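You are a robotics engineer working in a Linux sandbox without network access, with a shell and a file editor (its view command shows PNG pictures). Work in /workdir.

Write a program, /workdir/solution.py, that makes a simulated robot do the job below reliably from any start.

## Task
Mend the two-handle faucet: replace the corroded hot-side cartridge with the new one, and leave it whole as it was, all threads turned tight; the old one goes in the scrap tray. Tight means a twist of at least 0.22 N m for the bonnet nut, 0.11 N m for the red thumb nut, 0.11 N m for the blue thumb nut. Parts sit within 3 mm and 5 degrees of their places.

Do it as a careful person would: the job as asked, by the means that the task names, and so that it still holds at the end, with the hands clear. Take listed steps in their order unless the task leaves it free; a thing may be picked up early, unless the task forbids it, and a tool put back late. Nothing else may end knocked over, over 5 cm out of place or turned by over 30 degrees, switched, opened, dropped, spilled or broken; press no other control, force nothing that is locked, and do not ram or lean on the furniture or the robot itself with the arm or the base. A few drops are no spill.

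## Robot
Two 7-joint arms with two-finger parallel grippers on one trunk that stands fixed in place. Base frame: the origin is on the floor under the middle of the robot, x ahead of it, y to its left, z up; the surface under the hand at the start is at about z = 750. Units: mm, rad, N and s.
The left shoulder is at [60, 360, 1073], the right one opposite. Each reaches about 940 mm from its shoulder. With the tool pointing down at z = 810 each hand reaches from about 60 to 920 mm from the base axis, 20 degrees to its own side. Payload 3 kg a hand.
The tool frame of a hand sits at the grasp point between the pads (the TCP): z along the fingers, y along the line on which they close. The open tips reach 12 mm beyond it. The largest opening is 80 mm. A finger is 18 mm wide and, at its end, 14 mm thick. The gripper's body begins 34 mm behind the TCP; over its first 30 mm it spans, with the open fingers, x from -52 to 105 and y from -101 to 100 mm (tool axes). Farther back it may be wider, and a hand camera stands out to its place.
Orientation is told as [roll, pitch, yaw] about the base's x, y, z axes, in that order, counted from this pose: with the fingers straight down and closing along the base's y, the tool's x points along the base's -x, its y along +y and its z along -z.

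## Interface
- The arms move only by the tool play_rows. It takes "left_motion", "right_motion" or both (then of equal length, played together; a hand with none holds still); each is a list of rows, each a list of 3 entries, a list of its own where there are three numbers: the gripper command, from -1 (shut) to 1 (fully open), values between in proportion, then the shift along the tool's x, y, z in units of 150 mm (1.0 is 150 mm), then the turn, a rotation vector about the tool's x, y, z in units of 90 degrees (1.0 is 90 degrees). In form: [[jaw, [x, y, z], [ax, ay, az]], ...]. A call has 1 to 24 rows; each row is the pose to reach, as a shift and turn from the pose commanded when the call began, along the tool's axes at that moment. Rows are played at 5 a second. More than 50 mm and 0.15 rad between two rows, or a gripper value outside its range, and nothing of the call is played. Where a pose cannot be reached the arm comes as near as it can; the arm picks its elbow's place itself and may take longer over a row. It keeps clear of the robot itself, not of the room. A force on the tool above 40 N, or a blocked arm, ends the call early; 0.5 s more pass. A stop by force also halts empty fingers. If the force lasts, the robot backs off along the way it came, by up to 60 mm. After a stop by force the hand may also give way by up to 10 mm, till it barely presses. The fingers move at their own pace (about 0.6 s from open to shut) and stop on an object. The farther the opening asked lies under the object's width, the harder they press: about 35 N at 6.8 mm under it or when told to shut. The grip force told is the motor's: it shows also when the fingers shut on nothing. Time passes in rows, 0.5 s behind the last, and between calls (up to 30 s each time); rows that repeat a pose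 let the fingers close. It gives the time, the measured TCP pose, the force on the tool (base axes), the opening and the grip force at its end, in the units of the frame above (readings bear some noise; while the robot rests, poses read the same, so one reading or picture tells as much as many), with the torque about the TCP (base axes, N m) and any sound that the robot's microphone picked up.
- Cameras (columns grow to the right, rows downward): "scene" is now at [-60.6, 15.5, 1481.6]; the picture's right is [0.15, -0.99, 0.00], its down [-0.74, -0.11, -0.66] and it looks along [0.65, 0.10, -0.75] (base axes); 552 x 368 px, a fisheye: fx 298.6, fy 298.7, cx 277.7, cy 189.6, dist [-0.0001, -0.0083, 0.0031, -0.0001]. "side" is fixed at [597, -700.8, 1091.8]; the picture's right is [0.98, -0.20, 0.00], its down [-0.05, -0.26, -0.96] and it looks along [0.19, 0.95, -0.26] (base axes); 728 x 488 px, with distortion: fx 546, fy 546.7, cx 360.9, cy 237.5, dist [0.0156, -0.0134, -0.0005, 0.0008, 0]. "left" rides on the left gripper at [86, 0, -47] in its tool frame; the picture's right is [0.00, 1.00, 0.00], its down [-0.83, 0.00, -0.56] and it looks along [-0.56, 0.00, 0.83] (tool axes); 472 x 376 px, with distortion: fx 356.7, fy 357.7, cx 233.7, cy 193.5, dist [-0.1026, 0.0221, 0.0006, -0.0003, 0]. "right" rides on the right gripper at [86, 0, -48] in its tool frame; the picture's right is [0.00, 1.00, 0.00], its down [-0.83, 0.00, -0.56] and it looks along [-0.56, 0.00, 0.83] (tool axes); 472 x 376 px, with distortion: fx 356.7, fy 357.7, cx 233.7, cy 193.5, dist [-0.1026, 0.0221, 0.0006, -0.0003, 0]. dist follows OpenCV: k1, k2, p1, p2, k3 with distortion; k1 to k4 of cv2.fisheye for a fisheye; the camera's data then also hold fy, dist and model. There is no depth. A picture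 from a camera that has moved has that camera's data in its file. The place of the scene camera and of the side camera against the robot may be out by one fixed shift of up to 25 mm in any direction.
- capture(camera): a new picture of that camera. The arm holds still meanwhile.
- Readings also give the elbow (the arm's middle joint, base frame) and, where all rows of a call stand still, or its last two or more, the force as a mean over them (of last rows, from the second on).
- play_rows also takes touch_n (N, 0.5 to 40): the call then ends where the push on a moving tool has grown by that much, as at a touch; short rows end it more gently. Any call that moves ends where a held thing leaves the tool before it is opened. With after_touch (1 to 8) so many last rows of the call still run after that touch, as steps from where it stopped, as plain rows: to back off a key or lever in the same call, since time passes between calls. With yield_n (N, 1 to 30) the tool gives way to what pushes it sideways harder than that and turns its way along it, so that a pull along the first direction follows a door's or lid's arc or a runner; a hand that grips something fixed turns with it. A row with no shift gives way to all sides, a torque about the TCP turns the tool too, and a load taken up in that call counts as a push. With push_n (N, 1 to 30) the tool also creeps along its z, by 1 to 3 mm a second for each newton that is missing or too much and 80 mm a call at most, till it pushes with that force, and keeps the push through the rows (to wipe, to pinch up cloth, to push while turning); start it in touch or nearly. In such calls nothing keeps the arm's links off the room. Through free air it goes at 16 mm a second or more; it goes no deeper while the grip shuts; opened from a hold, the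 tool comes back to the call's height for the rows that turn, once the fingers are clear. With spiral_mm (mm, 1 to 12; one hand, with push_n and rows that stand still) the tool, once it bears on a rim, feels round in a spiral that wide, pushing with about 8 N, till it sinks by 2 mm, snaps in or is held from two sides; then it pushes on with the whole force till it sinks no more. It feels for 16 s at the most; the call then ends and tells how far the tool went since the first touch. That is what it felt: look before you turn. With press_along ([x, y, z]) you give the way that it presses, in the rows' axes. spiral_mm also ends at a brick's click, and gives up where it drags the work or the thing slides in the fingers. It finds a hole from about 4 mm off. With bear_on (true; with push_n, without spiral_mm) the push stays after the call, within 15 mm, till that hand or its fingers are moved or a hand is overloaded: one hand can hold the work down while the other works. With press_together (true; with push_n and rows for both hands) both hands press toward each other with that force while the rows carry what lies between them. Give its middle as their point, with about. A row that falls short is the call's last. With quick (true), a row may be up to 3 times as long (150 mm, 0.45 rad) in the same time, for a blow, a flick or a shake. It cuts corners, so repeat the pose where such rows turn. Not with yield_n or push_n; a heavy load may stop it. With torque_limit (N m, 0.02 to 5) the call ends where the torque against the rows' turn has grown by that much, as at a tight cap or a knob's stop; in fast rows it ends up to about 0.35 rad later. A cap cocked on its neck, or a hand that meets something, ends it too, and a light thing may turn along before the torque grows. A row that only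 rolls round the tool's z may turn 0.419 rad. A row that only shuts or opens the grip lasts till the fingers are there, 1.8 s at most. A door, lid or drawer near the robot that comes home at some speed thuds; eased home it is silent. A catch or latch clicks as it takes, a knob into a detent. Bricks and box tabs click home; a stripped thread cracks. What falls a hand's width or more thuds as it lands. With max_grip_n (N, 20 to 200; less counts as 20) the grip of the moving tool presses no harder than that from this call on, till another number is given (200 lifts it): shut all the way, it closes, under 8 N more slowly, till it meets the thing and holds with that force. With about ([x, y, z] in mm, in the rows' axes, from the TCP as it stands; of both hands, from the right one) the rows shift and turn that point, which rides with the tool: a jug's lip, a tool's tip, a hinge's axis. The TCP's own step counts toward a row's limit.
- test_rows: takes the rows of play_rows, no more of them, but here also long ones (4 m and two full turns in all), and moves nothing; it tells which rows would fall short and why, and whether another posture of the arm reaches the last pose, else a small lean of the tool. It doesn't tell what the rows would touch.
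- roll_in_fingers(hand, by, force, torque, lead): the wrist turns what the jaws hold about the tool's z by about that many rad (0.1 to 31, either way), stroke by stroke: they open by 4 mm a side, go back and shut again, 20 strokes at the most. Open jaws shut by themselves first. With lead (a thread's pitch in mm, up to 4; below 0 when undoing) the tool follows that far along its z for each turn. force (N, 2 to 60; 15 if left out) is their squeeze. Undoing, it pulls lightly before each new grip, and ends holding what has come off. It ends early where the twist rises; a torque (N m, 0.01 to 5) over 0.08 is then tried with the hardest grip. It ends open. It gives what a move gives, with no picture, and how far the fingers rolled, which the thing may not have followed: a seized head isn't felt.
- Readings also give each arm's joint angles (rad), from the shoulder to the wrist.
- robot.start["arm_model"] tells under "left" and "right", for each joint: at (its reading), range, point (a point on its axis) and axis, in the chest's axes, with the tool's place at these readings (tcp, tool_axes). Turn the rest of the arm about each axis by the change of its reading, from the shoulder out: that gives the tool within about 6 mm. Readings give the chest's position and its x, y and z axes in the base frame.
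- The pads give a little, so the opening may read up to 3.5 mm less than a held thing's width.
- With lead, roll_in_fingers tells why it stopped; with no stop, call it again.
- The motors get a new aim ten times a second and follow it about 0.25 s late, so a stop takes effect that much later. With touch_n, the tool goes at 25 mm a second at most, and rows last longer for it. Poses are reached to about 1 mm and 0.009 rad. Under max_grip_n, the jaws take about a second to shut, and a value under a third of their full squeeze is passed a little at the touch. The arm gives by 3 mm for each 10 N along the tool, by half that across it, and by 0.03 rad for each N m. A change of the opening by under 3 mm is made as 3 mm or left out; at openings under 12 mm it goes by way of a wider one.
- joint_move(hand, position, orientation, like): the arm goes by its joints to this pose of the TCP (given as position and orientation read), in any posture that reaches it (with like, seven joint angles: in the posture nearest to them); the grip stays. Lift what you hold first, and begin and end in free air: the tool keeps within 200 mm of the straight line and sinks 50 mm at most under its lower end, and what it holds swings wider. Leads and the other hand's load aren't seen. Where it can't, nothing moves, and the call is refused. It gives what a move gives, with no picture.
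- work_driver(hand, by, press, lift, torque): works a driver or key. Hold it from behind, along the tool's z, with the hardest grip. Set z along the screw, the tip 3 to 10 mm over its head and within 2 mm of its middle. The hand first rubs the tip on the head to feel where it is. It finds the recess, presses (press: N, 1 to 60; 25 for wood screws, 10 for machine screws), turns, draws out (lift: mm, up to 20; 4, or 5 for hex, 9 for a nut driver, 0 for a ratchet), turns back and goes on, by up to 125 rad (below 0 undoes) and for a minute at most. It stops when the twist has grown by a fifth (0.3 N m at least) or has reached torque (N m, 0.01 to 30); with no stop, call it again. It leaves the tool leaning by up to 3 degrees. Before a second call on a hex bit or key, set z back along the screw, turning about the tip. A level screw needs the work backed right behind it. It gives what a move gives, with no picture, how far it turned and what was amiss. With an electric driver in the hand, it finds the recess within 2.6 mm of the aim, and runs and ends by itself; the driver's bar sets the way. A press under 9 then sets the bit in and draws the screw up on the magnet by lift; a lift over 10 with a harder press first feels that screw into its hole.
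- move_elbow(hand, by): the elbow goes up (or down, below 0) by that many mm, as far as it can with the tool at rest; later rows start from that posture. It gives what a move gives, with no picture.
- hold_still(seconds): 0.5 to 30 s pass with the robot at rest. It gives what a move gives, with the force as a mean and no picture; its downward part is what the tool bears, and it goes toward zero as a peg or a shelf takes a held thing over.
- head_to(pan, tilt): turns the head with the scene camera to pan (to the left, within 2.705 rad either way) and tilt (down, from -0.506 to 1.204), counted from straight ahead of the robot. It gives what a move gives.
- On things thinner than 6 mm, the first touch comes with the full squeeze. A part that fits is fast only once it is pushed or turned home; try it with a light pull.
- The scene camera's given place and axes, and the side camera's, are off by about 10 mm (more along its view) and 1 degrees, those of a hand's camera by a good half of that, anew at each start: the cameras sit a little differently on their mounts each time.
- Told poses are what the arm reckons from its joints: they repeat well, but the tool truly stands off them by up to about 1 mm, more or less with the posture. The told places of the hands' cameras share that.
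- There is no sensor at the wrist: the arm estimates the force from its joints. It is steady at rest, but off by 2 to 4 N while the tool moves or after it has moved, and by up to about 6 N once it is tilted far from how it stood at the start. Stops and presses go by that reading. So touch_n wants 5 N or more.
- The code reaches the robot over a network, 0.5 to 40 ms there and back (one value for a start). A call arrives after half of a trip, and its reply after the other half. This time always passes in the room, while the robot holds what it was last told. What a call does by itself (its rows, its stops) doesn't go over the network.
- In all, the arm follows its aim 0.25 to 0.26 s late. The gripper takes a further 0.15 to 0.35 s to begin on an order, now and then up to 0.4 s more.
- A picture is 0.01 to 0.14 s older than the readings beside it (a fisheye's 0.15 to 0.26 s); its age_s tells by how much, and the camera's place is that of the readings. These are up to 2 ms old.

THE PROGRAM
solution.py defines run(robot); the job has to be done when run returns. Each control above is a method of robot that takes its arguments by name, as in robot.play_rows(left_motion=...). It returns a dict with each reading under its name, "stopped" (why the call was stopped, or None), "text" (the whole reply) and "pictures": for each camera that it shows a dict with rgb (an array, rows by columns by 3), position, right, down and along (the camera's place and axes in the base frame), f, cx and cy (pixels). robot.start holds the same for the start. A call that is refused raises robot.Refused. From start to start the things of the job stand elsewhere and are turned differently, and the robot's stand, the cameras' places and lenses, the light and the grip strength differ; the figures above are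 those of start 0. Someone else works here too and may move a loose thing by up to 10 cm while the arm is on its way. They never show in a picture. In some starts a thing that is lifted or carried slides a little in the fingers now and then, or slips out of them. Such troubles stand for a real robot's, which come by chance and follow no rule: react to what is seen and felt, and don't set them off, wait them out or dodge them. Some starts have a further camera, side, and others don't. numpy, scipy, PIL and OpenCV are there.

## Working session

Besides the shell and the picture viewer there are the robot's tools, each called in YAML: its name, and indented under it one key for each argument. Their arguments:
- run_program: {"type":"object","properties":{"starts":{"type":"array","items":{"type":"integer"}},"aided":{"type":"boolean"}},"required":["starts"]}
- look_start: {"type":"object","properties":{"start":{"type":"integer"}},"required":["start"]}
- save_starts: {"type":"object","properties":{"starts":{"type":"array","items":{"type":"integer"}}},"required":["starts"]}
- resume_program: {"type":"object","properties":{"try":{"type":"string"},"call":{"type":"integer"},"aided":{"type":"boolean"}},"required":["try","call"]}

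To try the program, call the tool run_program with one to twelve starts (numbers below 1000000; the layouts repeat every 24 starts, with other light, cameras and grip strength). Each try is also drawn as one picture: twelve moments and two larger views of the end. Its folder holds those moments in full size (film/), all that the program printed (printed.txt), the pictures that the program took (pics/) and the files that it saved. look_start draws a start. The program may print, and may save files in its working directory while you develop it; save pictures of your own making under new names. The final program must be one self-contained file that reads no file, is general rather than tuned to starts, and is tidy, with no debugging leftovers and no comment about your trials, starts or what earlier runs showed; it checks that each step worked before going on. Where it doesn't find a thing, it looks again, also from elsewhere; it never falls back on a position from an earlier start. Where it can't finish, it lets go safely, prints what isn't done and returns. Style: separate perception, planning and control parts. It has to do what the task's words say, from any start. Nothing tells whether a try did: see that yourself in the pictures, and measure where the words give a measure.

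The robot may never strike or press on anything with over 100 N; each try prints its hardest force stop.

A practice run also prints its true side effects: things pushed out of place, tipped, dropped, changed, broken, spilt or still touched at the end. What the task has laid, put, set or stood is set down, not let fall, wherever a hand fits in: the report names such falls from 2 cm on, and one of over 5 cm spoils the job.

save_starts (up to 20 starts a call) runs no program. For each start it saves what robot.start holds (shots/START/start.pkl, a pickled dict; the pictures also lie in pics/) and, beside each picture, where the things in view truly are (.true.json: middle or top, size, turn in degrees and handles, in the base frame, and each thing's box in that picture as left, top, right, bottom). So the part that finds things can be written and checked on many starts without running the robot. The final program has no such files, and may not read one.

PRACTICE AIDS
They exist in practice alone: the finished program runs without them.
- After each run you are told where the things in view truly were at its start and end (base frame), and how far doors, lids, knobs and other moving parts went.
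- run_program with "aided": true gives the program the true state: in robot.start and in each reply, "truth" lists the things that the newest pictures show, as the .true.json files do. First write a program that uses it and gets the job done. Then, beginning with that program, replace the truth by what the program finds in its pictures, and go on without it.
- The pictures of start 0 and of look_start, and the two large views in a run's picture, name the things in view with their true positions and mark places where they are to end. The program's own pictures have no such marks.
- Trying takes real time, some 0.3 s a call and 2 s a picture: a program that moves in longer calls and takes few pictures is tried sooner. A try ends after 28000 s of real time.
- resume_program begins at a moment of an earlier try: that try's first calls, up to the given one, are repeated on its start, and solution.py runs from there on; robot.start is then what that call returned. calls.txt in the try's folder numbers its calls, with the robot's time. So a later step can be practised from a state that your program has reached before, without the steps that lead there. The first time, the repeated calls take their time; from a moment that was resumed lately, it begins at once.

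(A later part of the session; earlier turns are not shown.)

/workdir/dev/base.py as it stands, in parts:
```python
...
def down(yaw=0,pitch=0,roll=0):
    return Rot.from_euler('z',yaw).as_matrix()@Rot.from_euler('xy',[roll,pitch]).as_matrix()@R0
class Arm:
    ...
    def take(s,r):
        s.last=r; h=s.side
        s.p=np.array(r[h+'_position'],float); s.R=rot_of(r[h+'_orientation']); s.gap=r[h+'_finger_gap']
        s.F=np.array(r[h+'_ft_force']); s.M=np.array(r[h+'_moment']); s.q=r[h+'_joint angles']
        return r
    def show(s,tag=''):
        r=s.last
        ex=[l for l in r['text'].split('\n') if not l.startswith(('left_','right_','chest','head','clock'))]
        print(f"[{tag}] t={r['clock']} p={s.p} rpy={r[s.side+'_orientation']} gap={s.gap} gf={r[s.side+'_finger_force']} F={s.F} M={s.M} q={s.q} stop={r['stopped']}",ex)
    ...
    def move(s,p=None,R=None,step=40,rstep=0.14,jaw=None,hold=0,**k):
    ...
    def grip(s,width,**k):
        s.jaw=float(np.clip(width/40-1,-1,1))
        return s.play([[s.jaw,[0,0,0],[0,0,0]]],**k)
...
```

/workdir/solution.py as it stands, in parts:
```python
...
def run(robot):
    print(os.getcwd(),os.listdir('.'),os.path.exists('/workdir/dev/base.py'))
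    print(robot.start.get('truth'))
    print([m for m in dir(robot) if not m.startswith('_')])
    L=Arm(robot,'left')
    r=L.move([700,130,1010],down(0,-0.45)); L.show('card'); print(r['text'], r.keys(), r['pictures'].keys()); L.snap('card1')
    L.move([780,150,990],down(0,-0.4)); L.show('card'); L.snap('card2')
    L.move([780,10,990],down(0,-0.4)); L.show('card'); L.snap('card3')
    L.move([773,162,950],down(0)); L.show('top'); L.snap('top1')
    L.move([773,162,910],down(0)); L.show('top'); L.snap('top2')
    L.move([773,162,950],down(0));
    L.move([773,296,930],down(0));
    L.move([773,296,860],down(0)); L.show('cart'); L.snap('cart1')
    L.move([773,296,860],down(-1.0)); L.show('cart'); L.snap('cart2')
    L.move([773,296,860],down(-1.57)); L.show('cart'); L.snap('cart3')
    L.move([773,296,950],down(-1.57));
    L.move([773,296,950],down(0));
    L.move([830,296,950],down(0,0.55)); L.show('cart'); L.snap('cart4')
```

run_program:
  starts: [0]
  aided: true

```text
start 0: the program ran to its end; ended at 22 s after 22 calls; force stops 0; side effects: none; picture: runs/003_start0/film.png
truly, at the start (base frame, mm): two-handle faucet middle [730.0, 60.0, 816.0], turned -90.0 degrees; new cartridge middle [773.0, 296.0, 790.0], turned -3.0 degrees; trim cover middle [773.0, 162.0, 818.0], turned -90.0 degrees; faucet handle middle [773.0, 162.0, 852.0], turned -90.0 degrees; trim cover middle [773.0, -42.0, 818.0], turned -90.0 degrees; faucet handle middle [773.0, -42.0, 852.0], turned -90.0 degrees; red thumb nut middle [773.0, 162.0, 874.0], turned -90.0 degrees; blue thumb nut middle [773.0, -42.0, 874.0], turned -90.0 degrees; scrap tray inside top [740.0, -180.0, 754.0], turned -90.0 degrees; spares dish middle [773.0, 296.0, 757.0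], turned -93.0 degrees; scrap tray middle [740.0, -180.0, 761.0], turned -90.0 degrees
truly, at the end (base frame, mm): two-handle faucet middle [730.0, 60.0, 816.0], turned -90.0 degrees; new cartridge middle [773.0, 296.0, 790.0], turned -3.0 degrees; trim cover middle [773.0, 162.0, 818.0], turned -90.0 degrees; faucet handle middle [773.0, 162.0, 852.0], turned -90.0 degrees; trim cover middle [773.0, -42.0, 818.0], turned -90.0 degrees; faucet handle middle [773.0, -42.0, 852.0], turned -90.0 degrees; red thumb nut middle [773.0, 162.0, 874.0], turned -90.0 degrees; blue thumb nut middle [773.0, -42.0, 874.0], turned -90.0 degrees; scrap tray inside top [740.0, -180.0, 754.0], turned -90.0 degrees; spares dish middle [773.0, 296.0, 757.0], turned -93.0 degrees; faucet leaflet middle [1089.0, 22.0, 883.0], turned -92.0 degrees; scrap tray middle [740.0, -180.0, 761.0], turned -90.0 degrees
truly, parts that move: brown carton back bottom flap turns from 90 (shut) to 0 (open) degrees: 0 at the start, 0 to 0 on the way, 0 at the end; brown carton front bottom flap turns from 90 (shut) to 0 (open) degrees: 0 at the start, 0 to 0 on the way, 0 at the end; brown carton left bottom flap turns from 90 (shut) to 0 (open) degrees: 0 at the start, 0 to 0 on the way, 0 at the end
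_ft_force', 'left_moment', 'left_finger_gap', 'left_finger_force', 'left_joint angles', 'left_elbow', 'right_position', 'right_orientation', 'right_ft_force', 'right_moment', 'right_finger_gap', 'right_finger_force', 'right_joint angles', 'right_elbow', "left joints allow a turn about the tool's z of", 'chest position', 'chest axes', 'head pan, tilt', 'truth', 'pictures']) dict_keys([])
[card] t=2.9 p=[780.8 150.2 990.6] rpy=[-0.003, -0.4, 0.005] gap=80.0 gf=0.1 F=[1.3 2.8 0.7] M=[-0.18  0.22 -0.34] q=[0.173, 0.538, 0.14, 1.648, -0.319, 0.599, 0.515] stop=None ["left joints allow a turn about the tool's z of: [4.538, -2.269]"]
[card] t=5.0 p=[780.6  10.5 990.2] rpy=[0.002, -0.403, -0.003] gap=80.0 gf=0.1 F=[2.  0.3 2.4] M=[ 0.1   0.21 -0.18] q=[0.391, 0.716, 0.117, 1.34, -0.374, 0.759, 0.693] stop=None ["left joints allow a turn about the tool's z of: [4.538, -1.745]"]
[top] t=7.1 p=[772.7 161.6 949.3] rpy=[-0.004, -0.005, 0.0] gap=80.0 gf=0.0 F=[-0.8  0.4  1.2] M=[-0.01 -0.08 -0.06] q=[0.129, 0.731, 0.197, 1.316, -0.147, 1.101, 0.344] stop=None ["left joints allow a turn about the tool's z of: [4.189, -1.92]"]
[top] t=8.6 p=[772.5 162.6 910.2] rpy=[0.003, 0.005, 0.0] gap=80.0 gf=0.0 F=[-1.  -0.9  0.7] M=[ 0.04 -0.02 -0.01] q=[0.136, 0.782, 0.187, 1.33, -0.155, 1.049, 0.347] stop=None ["left joints allow a turn about the tool's z of: [4.363, -1.92]"]
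[cart] t=12.4 p=[773.3 296.5 860.1] rpy=[0.005, 0.004, 0.007] gap=80.0 gf=0.0 F=[-0.1  0.   0.8] M=[0.01 0.17 0.  ] q=[-0.047, 0.771, 0.173, 1.484, -0.161, 0.904, 0.183] stop=None ["left joints allow a turn about the tool's z of: [4.189, -2.269]"]
[cart] t=14.5 p=[772.7 295.7 860. ] rpy=[-0.005, 0.002, -1.002] gap=80.0 gf=0.0 F=[-0.7  2.4  2.2] M=[-0.13 -0.18  0.07] q=[-0.185, 0.799, 0.349, 1.478, -0.311, 0.923, -0.745] stop=None ["left joints allow a turn about the tool's z of: [3.142, -3.316]"]
[cart] t=16.8 p=[773.2 295.5 861.1] rpy=[0.002, -0.007, -1.573] gap=80.0 gf=0.1 F=[-1.6  2.6  1.1] M=[-0.07 -0.1  -0.02] q=[-0.26, 0.817, 0.445, 1.48, -0.394, 0.932, -1.272] stop=None ["left joints allow a turn about the tool's z of: [2.618, -3.84]"]
[cart] t=22.2 p=[800.5 295.4 949.8] rpy=[0.0, 0.263, 0.004] gap=80.0 gf=0.2 F=[-0.7 -0.3  2.9] M=[ 0.05 -0.24 -0.01] q=[0.028, 1.155, 0.173, 0.515, -0.127, 1.74, 0.119] stop=None ['left hand out of reach, approached as far as the arm can: row 3 (row 3: the arm is stretched; short by 16.0 mm and 0.157 rad)', "left joints allow a turn about the tool's z of: [3.84, -1.92]"]
```

```bash
cd /workdir; ls -R runs/003_start0; head -c 5000 runs/003_start0/printed.txt; cat runs/003_start0/calls.txt | head -30
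```

```text
runs/003_start0:
calls.txt
card1.pkl
card2.pkl
card3.pkl
cart1.pkl
cart2.pkl
cart3.pkl
cart4.pkl
film
film.png
pics
printed.txt
solution.py
top1.pkl
top2.pkl

runs/003_start0/film:
00_0s.png
01_0s.png
02_5s.png
03_5s.png
04_11s.png
05_11s.png
06_17s.png
07_17s.png
08_22s.png
09_22s.png
10_22s.png
11_22s.png

runs/003_start0/pics:
000_left.json
000_left.png
000_right.json
000_right.png
000_scene.json
000_scene.png
000_side.json
000_side.png
002_left.json
002_left.png
004_left.json
004_left.png
007_left.json
007_left.png
009_left.json
009_left.png
011_left.json
011_left.png
016_left.json
016_left.png
018_left.json
018_left.png
021_left.json
021_left.png
026_left.json
026_left.png
/workdir/runs/003_start0 ['.link', 'solution.py', 'printed.txt', 'pics'] True
[{'name': 'two-handle faucet', 'centre': [730.0, 60.0, 816.0], 'size': [300.0, 196.0, 131.0], 'yaw': -90.0, 'tilt': 0, 'foot_top_z': [750.0, 881.0]}, {'name': 'new cartridge', 'centre': [773.0, 296.0, 790.0], 'size': [24.0, 24.0, 73.0], 'yaw': -3.0, 'tilt': 0, 'foot_top_z': [754.0, 827.0]}, {'name': 'trim cover', 'centre': [773.0, 162.0, 818.0], 'size': [49.0, 49.0, 33.0], 'yaw': -90.0, 'tilt': 0, 'foot_top_z': [802.0, 835.0]}, {'name': 'faucet handle', 'centre': [773.0, 162.0, 852.0], 'size': [44.0, 44.0, 27.0], 'yaw': -90.0, 'tilt': 0, 'foot_top_z': [839.0, 866.0]}, {'name': 'trim cover', 'centre': [773.0, -42.0, 818.0], 'size': [49.0, 49.0, 33.0], 'yaw': -90.0, 'tilt': 0, 'foot_top_z': [802.0, 835.0]}, {'name': 'faucet handle', 'centre': [773.0, -42.0, 852.0], 'size': [44.0, 44.0, 27.0], 'yaw': -90.0, 'tilt': 0, 'foot_top_z': [839.0, 866.0]}, {'name': 'red thumb nut', 'centre': [773.0, 162.0, 874.0], 'size': [22.0, 22.0, 17.0], 'yaw': -90.0, 'tilt': 0, 'foot_top_z': [866.0, 883.0]}, {'name': 'blue thumb nut',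 'centre': [773.0, -42.0, 874.0], 'size': [22.0, 22.0, 17.0], 'yaw': -90.0, 'tilt': 0, 'foot_top_z': [866.0, 883.0]}, {'name': 'scrap tray inside', 'top': [740.0, -180.0, 754.0], 'size': [124.0, 124.0], 'yaw': -90.0}, {'name': 'spares dish', 'centre': [773.0, 296.0, 757.0], 'size': [100.0, 100.0, 14.0], 'yaw': -93.0, 'tilt': 0, 'foot_top_z': [750.0, 764.0]}, {'name': 'scrap tray', 'centre': [740.0, -180.0, 761.0], 'size': [130.0, 130.0, 22.0], 'yaw': -90.0, 'tilt': 0, 'foot_top_z': [750.0, 772.0]}]
['Refused', 'start']
[card] t=1.8 p=[ 699.1  130.2 1010. ] rpy=[0.002, -0.445, -0.003] gap=80.0 gf=0.0 F=[1.1 1.2 0.6] M=[ 0.    0.03 -0.21] q=[0.232, 0.3, 0.124, 1.972, -0.403, 0.482, 0.663] stop=None ["left joints allow a turn about the tool's z of: [4.712, -2.269]"]
clock: 1.8
left_position: [699.1, 130.2, 1010.0]
left_orientation: [0.002, -0.445, -0.003]
left_ft_force: [1.1, 1.2, 0.6]
left_moment: [0.0, 0.03, -0.21]
left_finger_gap: 80.0
left_finger_force: 0.0
left_joint angles: [0.232, 0.3, 0.124, 1.972, -0.403, 0.482, 0.663]
left_elbow: [224.0, 310.0, 1351.0]
right_position: [526.2, -177.7, 1133.3]
right_orientation: [0.0, 0.0, 0.0]
right_ft_force: [-0.1, 0.2, 1.2]
right_moment: [0.05, 0.06, -0.07]
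right_finger_gap: 80.0
right_finger_force: 0.1
right_joint angles: [0.271, -0.182, 0.096, 2.112, 0.017, 1.21, 0.358]
right_elbow: [81.2, -346.0, 1398.9]
left joints allow a turn about the tool's z of: [4.712, -2.269]
chest position: [-0.3, 0.2, 1073.0]
chest axes: [[1.0, -0.0001, 0.0003], [0.0001, 1.0, -0.0001], [-0.0003, 0.0001, 1.0]]
head pan, tilt: [0.148, 0.852] dict_keys(['stopped', 'text', 'clock', 'left_position', 'left_orientation', 'left_ft_force', 'left_moment', 'left_finger_gap', 'left_finger_force', 'left_joint angles', 'left_elbow', 'right_position', 'right_orientation', 'right_ft_force', 'right_moment', 'right_finger_gap', 'right_finger_force', 'right_joint angles', 'right_elbow', "left joints allow a turn about the tool's z of", 'chest position', 'chest axes', 'head pan, tilt', 'truth', 'pictures']) dict_keys([])
[card] t=2.9 p=[780.8 150.2 990.6] rpy=[-0.003, -0.4, 0.005] gap=80.0 gf=0.1 F=[1.3 2.8 0.7] M=[-0.18  0.22 -0.34] q=[0.173, 0.538, 0.14, 1.648, -0.319, 0.599, 0.515] stop=None ["left joints allow a turn about the tool's z of: [4.538, -2.269]"]
[card] t=5.0 p=[780.6  10.5 990.2] rpy=[0.002, -0.403, -0.003] gap=80.0 gf=0.1 F=[2.  0.3 2.4] M=[ 0.1   0.21 -0.18] q=[0.391, 0.716, 0.117, 1.34, -0.374, 0.759, 0.693] stop=None ["left joints allow a turn about the tool's z of: [4.538, -1.745]"]
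[top] t=7.1 p=[772.7 161.6 949.3] rpy=[-0.004, -0.005, 0.0] gap=80.0 gf=0.0 F=[-0.8  0.4  1.2] M=[-0.01 -0.08 -0.06] q=[0.129, 0.731, 0.197, 1.316, -0.147, 1.101, 0.344] stop=None ["left joints allow a turn about the tool's z of: [4.189, -1.92]"]
[top] t=8.6 p=[772.5 162.6 910.2] rpy=[0.003, 0.005, 0.0] gap=80.0 gf=0.0 F=[-1.  -0.9  0.7] M=[ 0.04 -0.02 -0.01] q=[0.136, 0.782, 0.187, 1.33, -0.155, 1.049, 0.347] stop=None ["left joints allow a turn about the tool's z of: [4.363, -1.92]"]
[cart] t=12.4 p=[773.3 296.5 860.1] rpy=[0.005, 0.004, 0.007] gap=80.0 gf=0.0 F=[-0.1  0.   0.8] M=[0.01 0.17 0.  ] q=[-0.047, 0.771, 0.173, 1.484, -0.161, 0.904, 0.183] stop=None ["left joints allow a turn about the tool's z of: [4.189, -2.269]"]
[cart] t=14.5 p=[772.7 295.7 860. ] rpy=[-0.005, 0.002, -1.002] gap=80.0 gf=0.0 F=[-0.7  2.4  2.2] M=[-0.13 -0.18  0.07] q=[-0.185, 0.799, 0.349, 1.478, -0.311, 0.923, -0.745] stop=None ["left joints allow a turn about the tool's z of: [3.142, -3.316]"]
[cart] t=16.8 p=[773.2 295.5 861.1] rpy=[0.002, -0.007, -1.573] gap=80.0 gf=0.1 F=[-1.6  2.6  1.1] M=[-0.07 -0.1  -0.02] q=[-0.26, 0.817, 0.445, 1.48, -0.394, 0.932, -1.272] stop=None ["left joints allow a turn about the tool's z of: [2.618, -3.84]"]
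[cart] t=22.2 p=[800.5 295.4 949.8] rpy=[0.0, 0.263, 0.004] gap=80.0 gf=0.2 F=[-0.7 -0.3  2.9] M=[ 0.1 1.8 s play_rows
2 1.8 s capture
3 2.9 s play_rows
4 2.9 s capture
5 5.0 s play_rows
6 5.0 s capture
7 7.1 s play_rows
8 7.1 s capture
9 8.6 s play_rows
10 8.6 s capture
11 10.0 s play_rows
12 11.3 s play_rows
13 12.4 s play_rows
14 12.4 s capture
15 14.5 s play_rows
16 14.5 s capture
17 16.8 s play_rows
18 16.8 s capture
19 17.9 s play_rows
20 20.8 s play_rows
21 22.2 s play_rows
22 22.2 s capture
```

```bash
cd /workdir; cat > dev/mont.py <<'E'
import sys,pickle,cv2,numpy as np,os
# usage: mont.py out cols scale rot files...
out,cols,sc,rot=sys.argv[1],int(sys.argv[2]),float(sys.argv[3]),int(sys.argv[4])
ims=[]
for f in sys.argv[5:]:
    im=pickle.load(open(f,'rb'))['pic']['rgb'][:,:,::-1] if f.endswith('pkl') else cv2.imread(f)
    if rot: im=im[::-1,::-1]
    im=cv2.resize(np.ascontiguousarray(im),(int(472*sc),int(376*sc)),interpolation=cv2.INTER_CUBIC)
    cv2.putText(im,os.path.basename(f)[:-4],(5,20),0,0.6,(0,255,255),2); ims.append(im)
while len(ims)%cols: ims.append(ims[0]*0)
cv2.imwrite(out,np.vstack([np.hstack(ims[i:i+cols]) for i in range(0,len(ims),cols)]))
E
R=runs/003_start0; python3 dev/mont.py pics/a.png 2 2 1 $R/card1.pkl $R/card2.pkl $R/card3.pkl $R/top1.pkl;  python3 dev/mont.py pics/b.png 2 2 1 $R/top2.pkl $R/cart1.pkl $R/cart2.pkl $R/cart3.pkl
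```

```text
(no output)
```

View /workdir/pics/a.png

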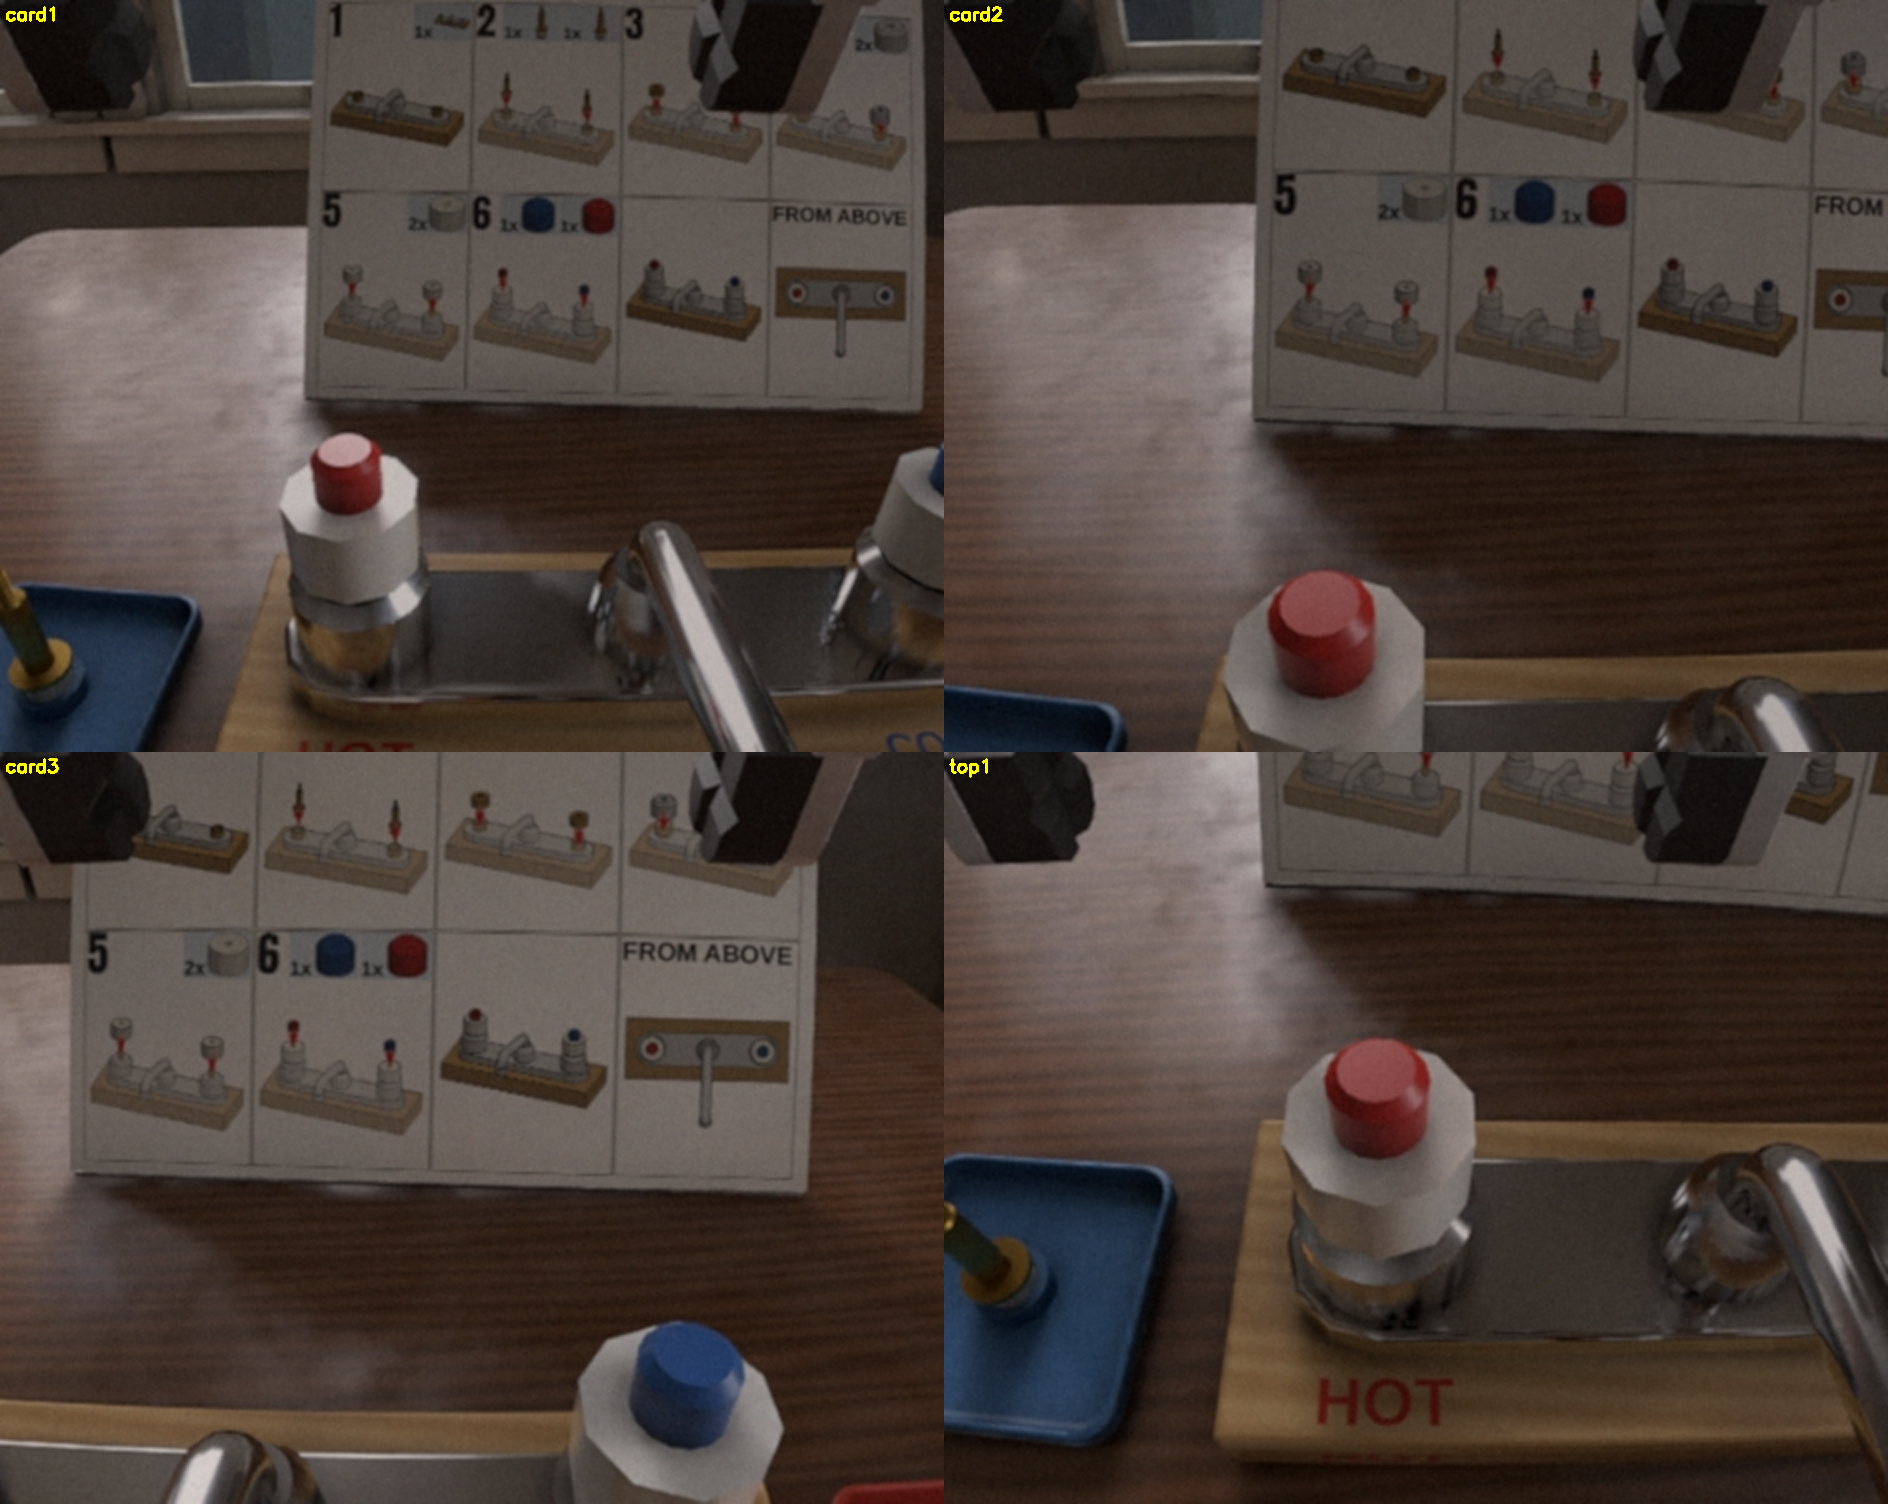

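View /workdir/pics/b.png

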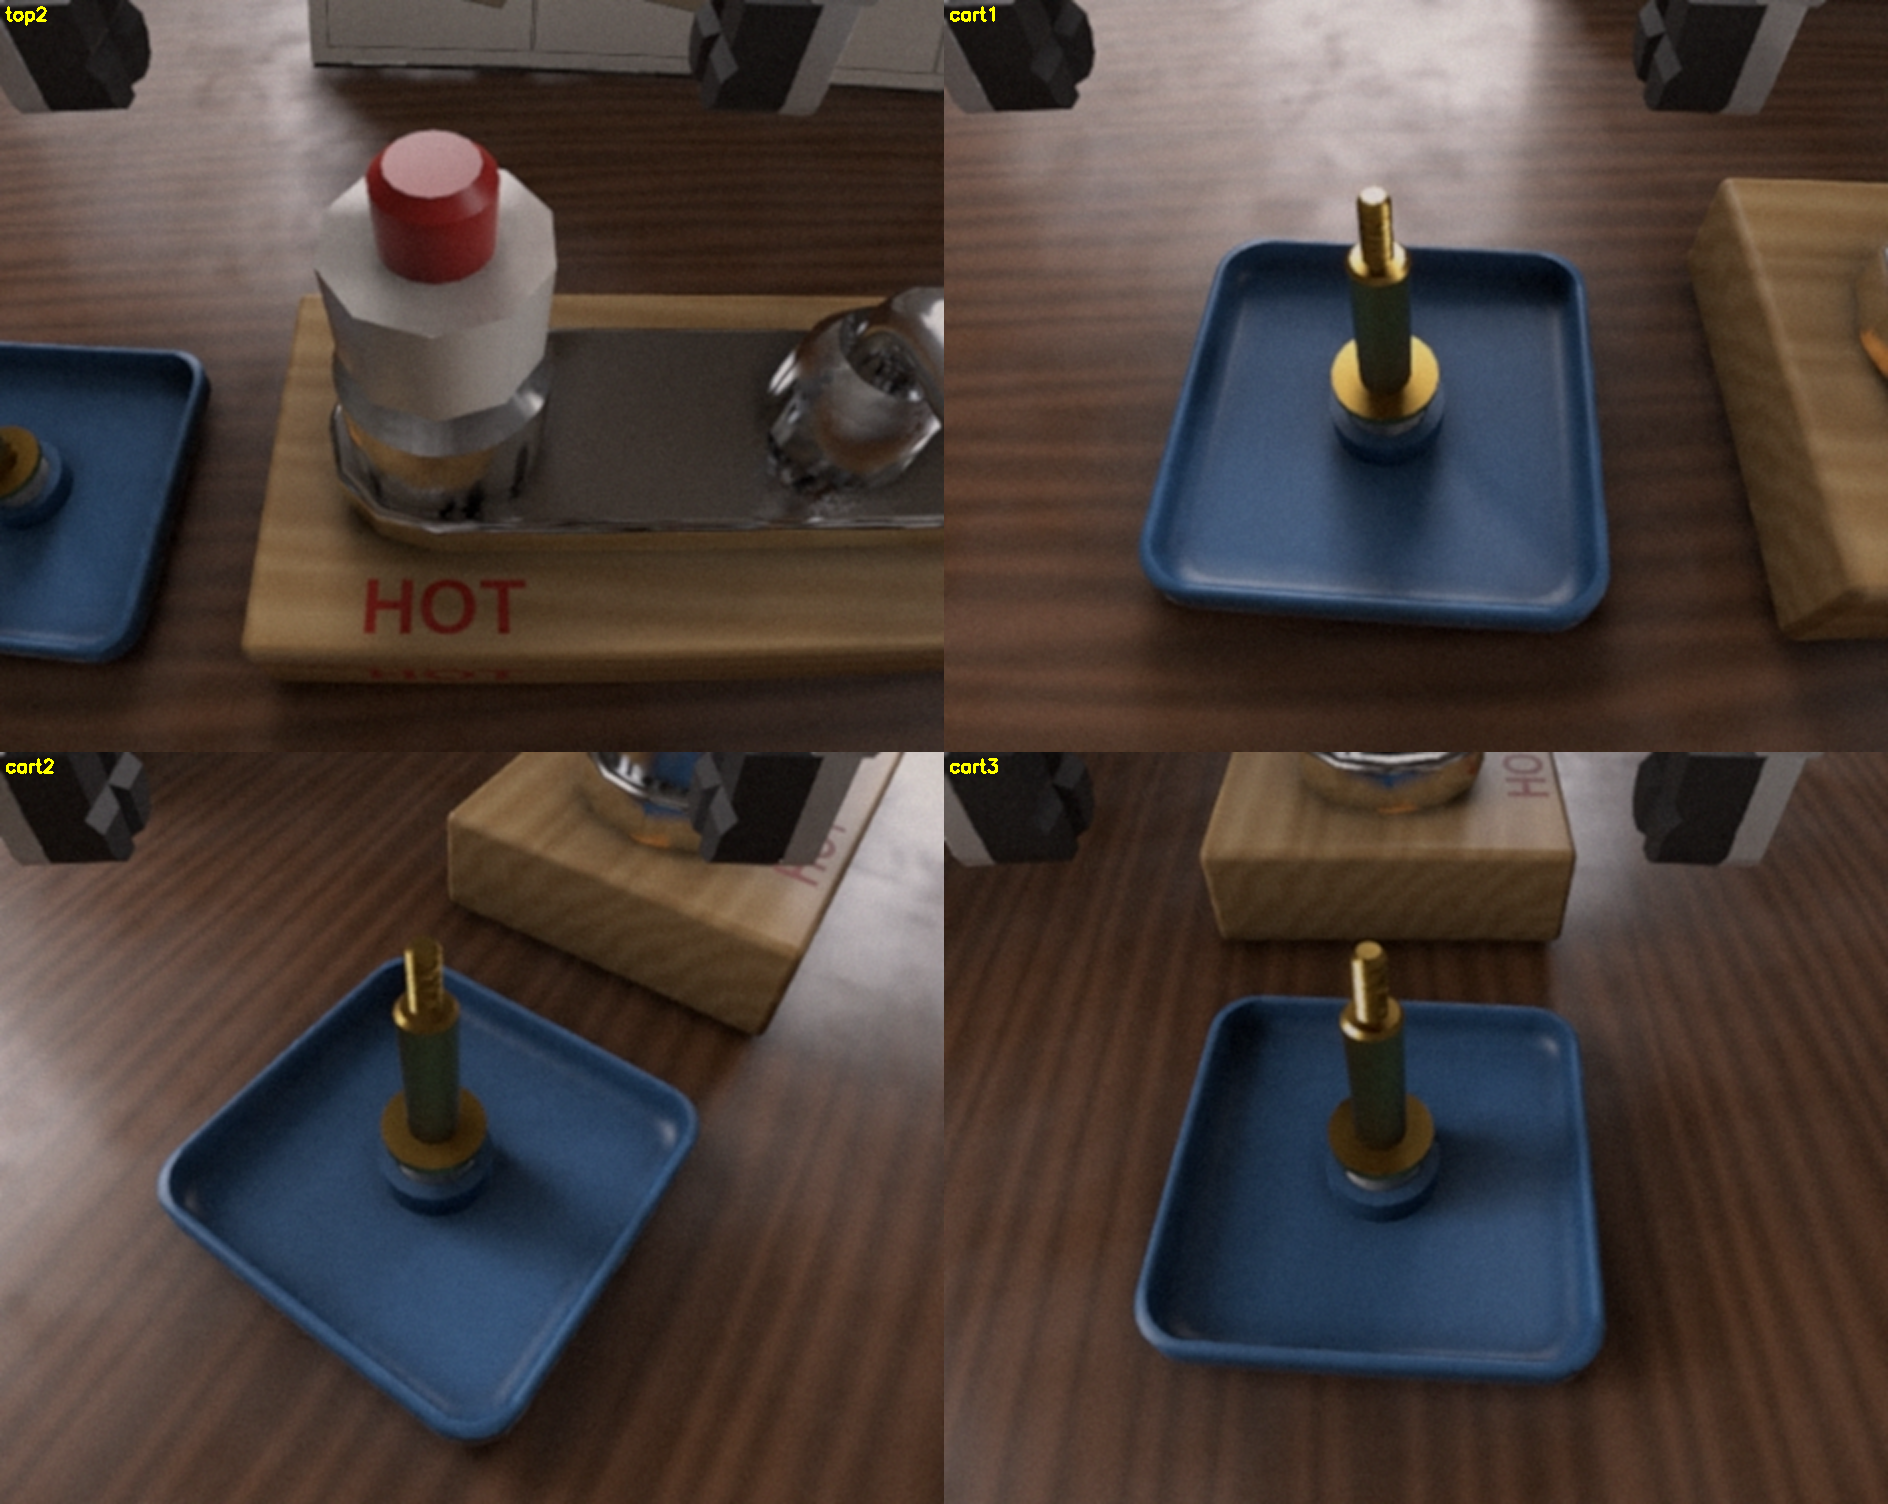

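```bash
cd /workdir; python3 - <<'E'
s=open('dev/base.py').read()
s=s.replace("if not l.startswith(('left_','right_','chest','head','clock'))","if not l.startswith(('left_','right_','chest','head','clock','left joints','right joints'))")
s+='''
def tr(r,*names):
    for t in r.get('truth') or []:
        if any(n in t['name'] for n in names) and abs(t.get('centre',[0,0,0])[1]+42)>1: print('     T',t['name'],t.get('centre'),t['size'],'yaw',t['yaw'],'tilt',t.get('tilt'),t.get('foot_top_z'))
def look(A,name,*names,cam=None):
    r=A.robot.capture(camera=cam or A.side)
    pic=r['pictures'][cam or A.side]
    pickle.dump(dict(pic=pic,p=A.p,R=A.R,gap=A.gap,truth=r.get('truth')),open(name+'.pkl','wb'))
    tr(r,*names)
'''
open('dev/base.py','w').write(s)
E
cat > dev/e2.py <<'E'
def run(robot):
    L=Arm(robot,'left'); 
    L.move([773,162,950],down(0),jaw=0.0)
    L.move([773,162,880],down(0),step=20,hold=1); L.show('at'); look(L,'a0','red')
    L.grip(0,max_grip_n=20); L.show('grip'); look(L,'a1','red','handle')
    for i in range(8):
        r=L.take(robot.roll_in_fingers(hand='left',by=-6.28,force=20,torque=0.5,lead=-1.5)); L.show('roll'); look(L,f'r{i}','red','handle')
        if i==0: print(r['text'])
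        if L.last['left_finger_force']>3: break
E
cat dev/base.py dev/e2.py > solution.py
```

```text
(no output)
```

run_program:
  starts: [0]
  aided: true

```text
start 0: the program ran to its end; ended at 131 s after 13 calls; force stops 0; side effects: tap top hot is still touched; picture: runs/004_start0/film.png
truly, at the start (base frame, mm): two-handle faucet middle [730.0, 60.0, 816.0], turned -90.0 degrees; new cartridge middle [773.0, 296.0, 790.0], turned -3.0 degrees; trim cover middle [773.0, 162.0, 818.0], turned -90.0 degrees; faucet handle middle [773.0, 162.0, 852.0], turned -90.0 degrees; trim cover middle [773.0, -42.0, 818.0], turned -90.0 degrees; faucet handle middle [773.0, -42.0, 852.0], turned -90.0 degrees; red thumb nut middle [773.0, 162.0, 874.0], turned -90.0 degrees; blue thumb nut middle [773.0, -42.0, 874.0], turned -90.0 degrees; scrap tray inside top [740.0, -180.0, 754.0], turned -90.0 degrees; spares dish middle [773.0, 296.0, 757.0], turned -93.0 degrees; scrap tray middle [740.0, -180.0, 761.0], turned -90.0 degrees
truly, at the end (base frame, mm): two-handle faucet middle [730.0, 60.0, 816.0], turned -90.0 degrees; new cartridge middle [773.0, 296.0, 790.0], turned -3.0 degrees; trim cover middle [773.0, 162.0, 818.0], turned -90.0 degrees; faucet handle middle [773.0, 162.0, 852.0], turned -90.0 degrees; trim cover middle [773.0, -42.0, 818.0], turned -90.0 degrees; faucet handle middle [773.0, -42.0, 852.0], turned -90.0 degrees; red thumb nut middle [773.0, 162.0, 883.0], turned -171.0 degrees; blue thumb nut middle [773.0, -42.0, 874.0], turned -90.0 degrees; corroded hot-side cartridge middle [773.0, 162.0, 838.0], turned -90.0 degrees; scrap tray inside top [740.0, -180.0, 754.0], turned -90.0 degrees; spares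 dish middle [773.0, 296.0, 757.0], turned -93.0 degrees; faucet leaflet middle [1089.0, 22.0, 883.0], turned -92.0 degrees; scrap tray middle [740.0, -180.0, 761.0], turned -90.0 degrees; folded grey t-shirt middle [837.0, -9.0, 529.0], turned -1.0 degrees; brown carton back bottom flap middle [721.0, 200.0, 460.0], turned to 0.0 degrees (shut 90.0, open 0.0)
truly, parts that move: brown carton back bottom flap turns from 90 (shut) to 0 (open) degrees: 0 at the start, 0 to 0 on the way, 0 at the end
 -90.0 tilt 0 [867.0, 884.0]
clock: 42.1
left_position: [773.0, 161.0, 880.2]
left_orientation: [-0.003, 0.0, 0.003]
left_ft_force: [0.2, -0.1, 1.4]
left_mean force: [0.19, 0.03, 1.39]
left_moment: [-0.01, 0.02, -0.03]
left_finger_gap: 34.5
left_finger_force: 0.0
left_joint angles: [0.223, 0.813, 0.065, 1.342, -0.052, 0.986, 0.302]
left_elbow: [338.0, 291.1, 1230.0]
right_position: [526.6, -177.8, 1133.0]
right_orientation: [0.0, 0.0, 0.0]
right_ft_force: [-0.4, -0.1, 1.2]
right_mean force: [-0.37, -0.07, 1.21]
right_moment: [-0.01, -0.04, -0.02]
right_finger_gap: 80.0
right_finger_force: 0.1
right_joint angles: [0.271, -0.182, 0.096, 2.112, 0.019, 1.21, 0.358]
right_elbow: [81.2, -346.0, 1398.9]
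chest position: [-0.0, 0.1, 1073.0]
chest axes: [[1.0, 0.0, 0.0], [0.0, 1.0, 0.0], [0.0, 0.0, 1.0]]
head pan, tilt: [0.148, 0.852]
fingers rolled: -6.283
strokes: 4
[roll] t=75.8 p=[773.9 161.2 881.2] rpy=[-0.005, -0.004, -0.005] gap=34.5 gf=0.0 F=[-0.2 -1.1  1.1] M=[ 0.03 -0.07 -0.07] q=[0.234, 0.813, 0.049, 1.34, -0.037, 0.984, 0.284] stop=None ['fingers rolled: -6.283', 'strokes: 4']
     T two-handle faucet [730.0, 60.0, 816.0] [300.0, 196.0, 131.0] yaw -90.0 tilt 0 [750.0, 881.0]
     T faucet handle [773.0, 162.0, 852.0] [44.0, 44.0, 27.0] yaw -90.0 tilt 0 [839.0, 866.0]
     T red thumb nut [773.0, 162.0, 876.0] [22.0, 22.0, 17.0] yaw -91.0 tilt 0 [868.0, 885.0]
[roll] t=111.5 p=[772.7 161.2 882.7] rpy=[-0.009, -0.009, 0.0] gap=34.5 gf=0.1 F=[1.1 0.5 0.6] M=[-0.09  0.09 -0.16] q=[0.239, 0.803, 0.042, 1.358, -0.03, 0.97, 0.284] stop=None ['fingers rolled: -6.283', 'strokes: 4']
     T two-handle faucet [730.0, 60.0, 816.0] [300.0, 196.0, 131.0] yaw -90.0 tilt 0 [750.0, 881.0]
     T faucet handle [773.0, 162.0, 852.0] [44.0, 44.0, 27.0] yaw -90.0 tilt 0 [839.0, 866.0]
     T red thumb nut [773.0, 162.0, 877.0] [22.0, 22.0, 17.0] yaw -91.0 tilt 0 [869.0, 886.0]
[roll] t=131.1 p=[772.3 162.  888.5] rpy=[-0.003, 0.007, 1.749] gap=21.5 gf=20.9 F=[0.6 0.4 1.2] M=[-0.02  0.   -0.26] q=[0.466, 0.815, -0.269, 1.349, 0.237, 1.002, 1.899] stop=it has come off its thread and is still held ['fingers rolled: -4.887', 'strokes: 3', 'stopped: it has come off its thread and is still held']
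     T two-handle faucet [730.0, 60.0, 816.0] [300.0, 196.0, 131.0] yaw -90.0 tilt 0 [750.0, 881.0]
     T faucet handle [773.0, 162.0, 852.0] [44.0, 44.0, 27.0] yaw -90.0 tilt 0 [839.0, 866.0]
     T red thumb nut [773.0, 162.0, 883.0] [22.0, 22.0, 17.0] yaw -171.0 tilt 1 [874.0, 892.0]
```

```bash
cd /workdir; R=runs/004_start0; head -12 $R/printed.txt; cat $R/calls.txt; python3 dev/mont.py pics/a.png 3 1.3 1 $R/a0.pkl $R/a1.pkl $R/r0.pkl $R/r1.pkl $R/r2.pkl
```

```text
[at] t=5.2 p=[772.9 162.1 879.1] rpy=[0.0, 0.0, -0.002] gap=40.0 gf=0.0 F=[0.5 0.2 1.2] M=[ 0.06  0.06 -0.08] q=[0.197, 0.817, 0.099, 1.344, -0.087, 0.986, 0.312] stop=None []
     T red thumb nut [773.0, 162.0, 874.0] [22.0, 22.0, 17.0] yaw -90.0 tilt 0 [866.0, 883.0]
[grip] t=7.3 p=[772.9 161.1 879.1] rpy=[0.0, 0.0, -0.002] gap=21.5 gf=20.8 F=[ 1.4 -2.3  1.1] M=[-0.02 -0.05 -0.02] q=[0.199, 0.817, 0.099, 1.342, -0.087, 0.986, 0.314] stop=None []
     T two-handle faucet [730.0, 60.0, 816.0] [300.0, 196.0, 131.0] yaw -90.0 tilt 0 [750.0, 881.0]
     T faucet handle [773.0, 162.0, 852.0] [44.0, 44.0, 27.0] yaw -90.0 tilt 0 [839.0, 866.0]
     T red thumb nut [773.0, 162.0, 874.0] [22.0, 22.0, 17.0] yaw -90.0 tilt 0 [866.0, 883.0]
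[roll] t=42.1 p=[773.  161.  880.2] rpy=[-0.003, 0.0, 0.003] gap=34.5 gf=0.0 F=[ 0.2 -0.1  1.4] M=[-0.01  0.02 -0.03] q=[0.223, 0.813, 0.065, 1.342, -0.052, 0.986, 0.302] stop=None ['fingers rolled: -6.283', 'strokes: 4']
     T two-handle faucet [730.0, 60.0, 816.0] [300.0, 196.0, 131.0] yaw -90.0 tilt 0 [750.0, 881.0]
     T faucet handle [773.0, 162.0, 852.0] [44.0, 44.0, 27.0] yaw -90.0 tilt 0 [839.0, 866.0]
     T red thumb nut [773.0, 162.0, 875.0] [22.0, 22.0, 17.0] yaw -90.0 tilt 0 [867.0, 884.0]
clock: 42.1
left_position: [773.0, 161.0, 880.2]
1 2.9 s play_rows
2 5.2 s play_rows
3 5.2 s capture
4 7.3 s play_rows
5 7.3 s capture
6 42.1 s roll_in_fingers
7 42.1 s capture
8 75.8 s roll_in_fingers
9 75.8 s capture
10 111.5 s roll_in_fingers
11 111.5 s capture
12 131.1 s roll_in_fingers
13 131.1 s capture
```

View /workdir/pics/a.png

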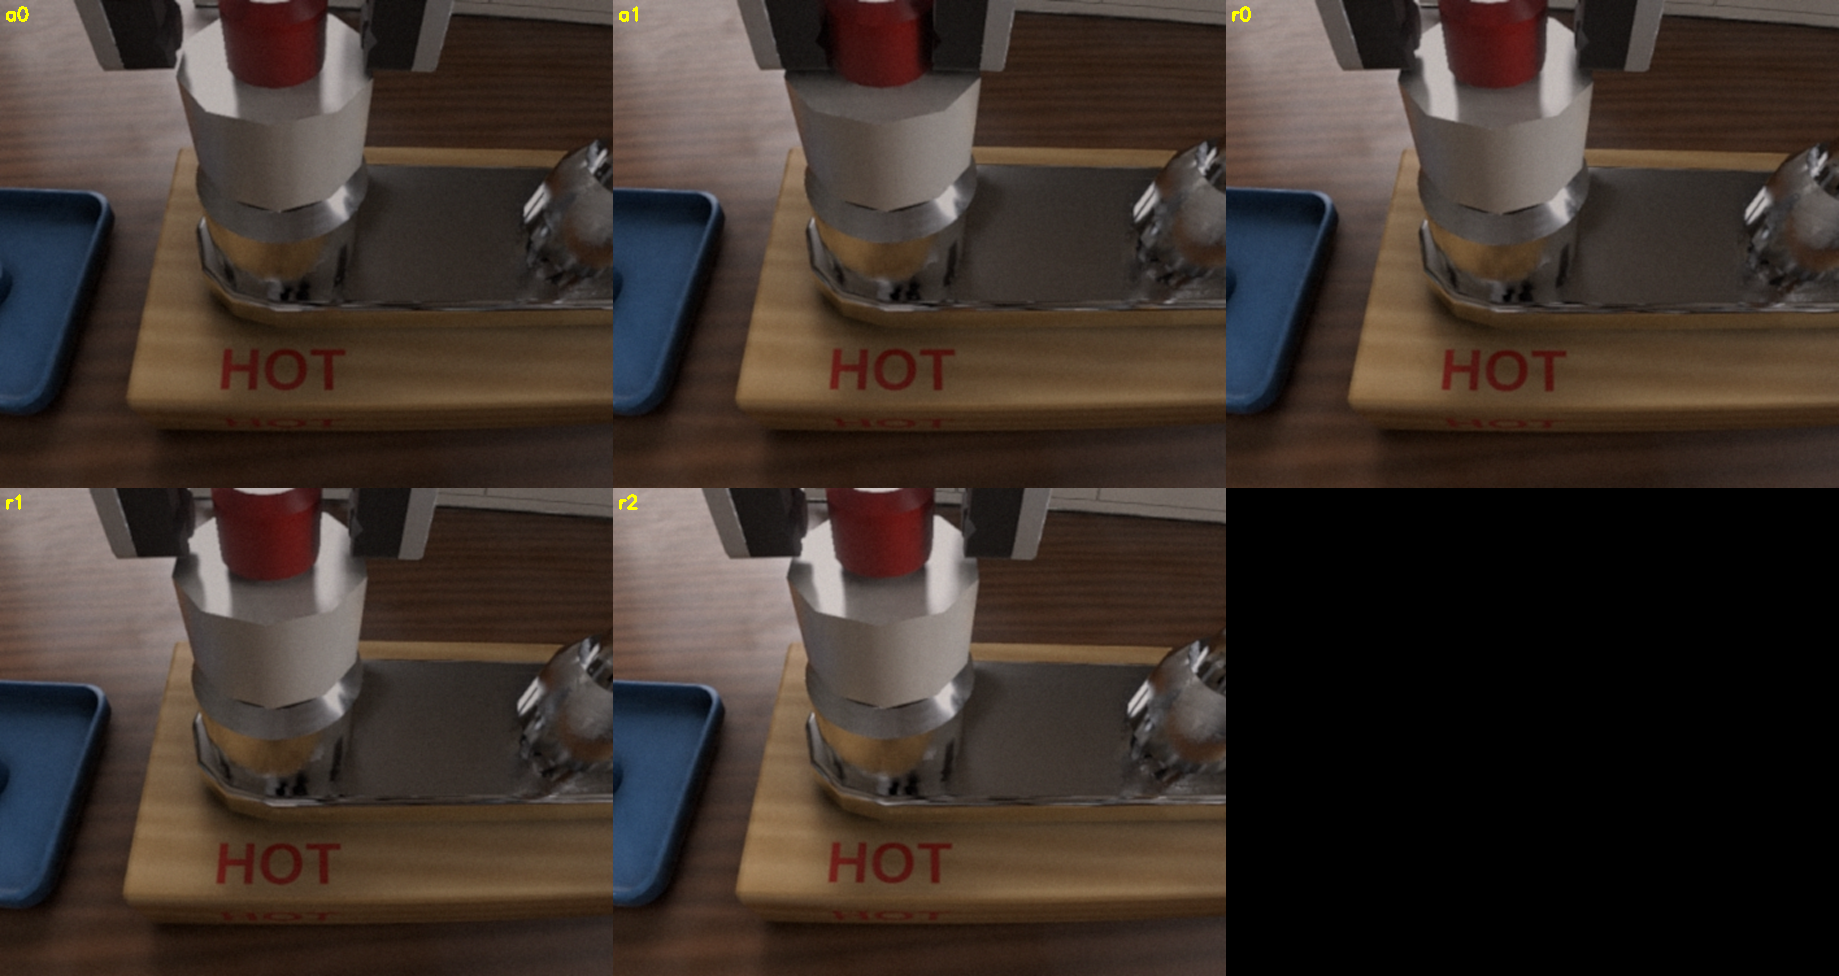

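```bash
cd /workdir; cat > dev/e3.py <<'E'
import time
def run(robot):
    L=Arm(robot,'left'); L.jaw=-1
    L.move([773,162,930],step=10); L.show('up'); look(L,'b0','red','corr')
    L.move([773,162,930],down(0)); look(L,'b1','red','corr')
    L.move([620,162,930]); L.move([620,162,790]); 
    L.move([620,162,755],touch_n=5); L.show('touch'); look(L,'b2','red')
    L.grip(45); L.move([620,162,830]); look(L,'b3','red')
    L.move([620,162,930],jaw=1); L.move([773,162,930]); look(L,'b4','red','corr','handle')
    L.move([773,162,900]); look(L,'b5')
    L.move([773,162,858],step=15,hold=1); L.show('at');look(L,'b6')
    L.grip(0,max_grip_n=20); L.show('grip'); look(L,'b7','handle')
    for z in (860,863,868,876,890,920):
        L.move([L.p[0],L.p[1],z],step=3); L.show('lift'); 
    look(L,'b8','handle','corr','trim')
    L.move([620,240,920]); L.move([620,240,790]); L.move([620,240,755],touch_n=5); L.show('touch'); look(L,'b9','handle')
    L.grip(80); L.move([620,240,850]); look(L,'b10','handle')
    L.move([620,240,930]); L.move([773,162,930]); look(L,'b11','corr','trim')
    L.move([773,162,895]); look(L,'b12')
    L.move([773,162,822],step=15,hold=1); L.show('at');look(L,'b13')
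    L.grip(0,max_grip_n=20); L.show('grip'); look(L,'b14','trim')
    for z in (824,827,832,840,860,920):
        L.move([L.p[0],L.p[1],z],step=3); L.show('lift'); 
    look(L,'b15','corr','trim','bonnet')
E
cat dev/base.py dev/e3.py > solution.py
```

```text
(no output)
```

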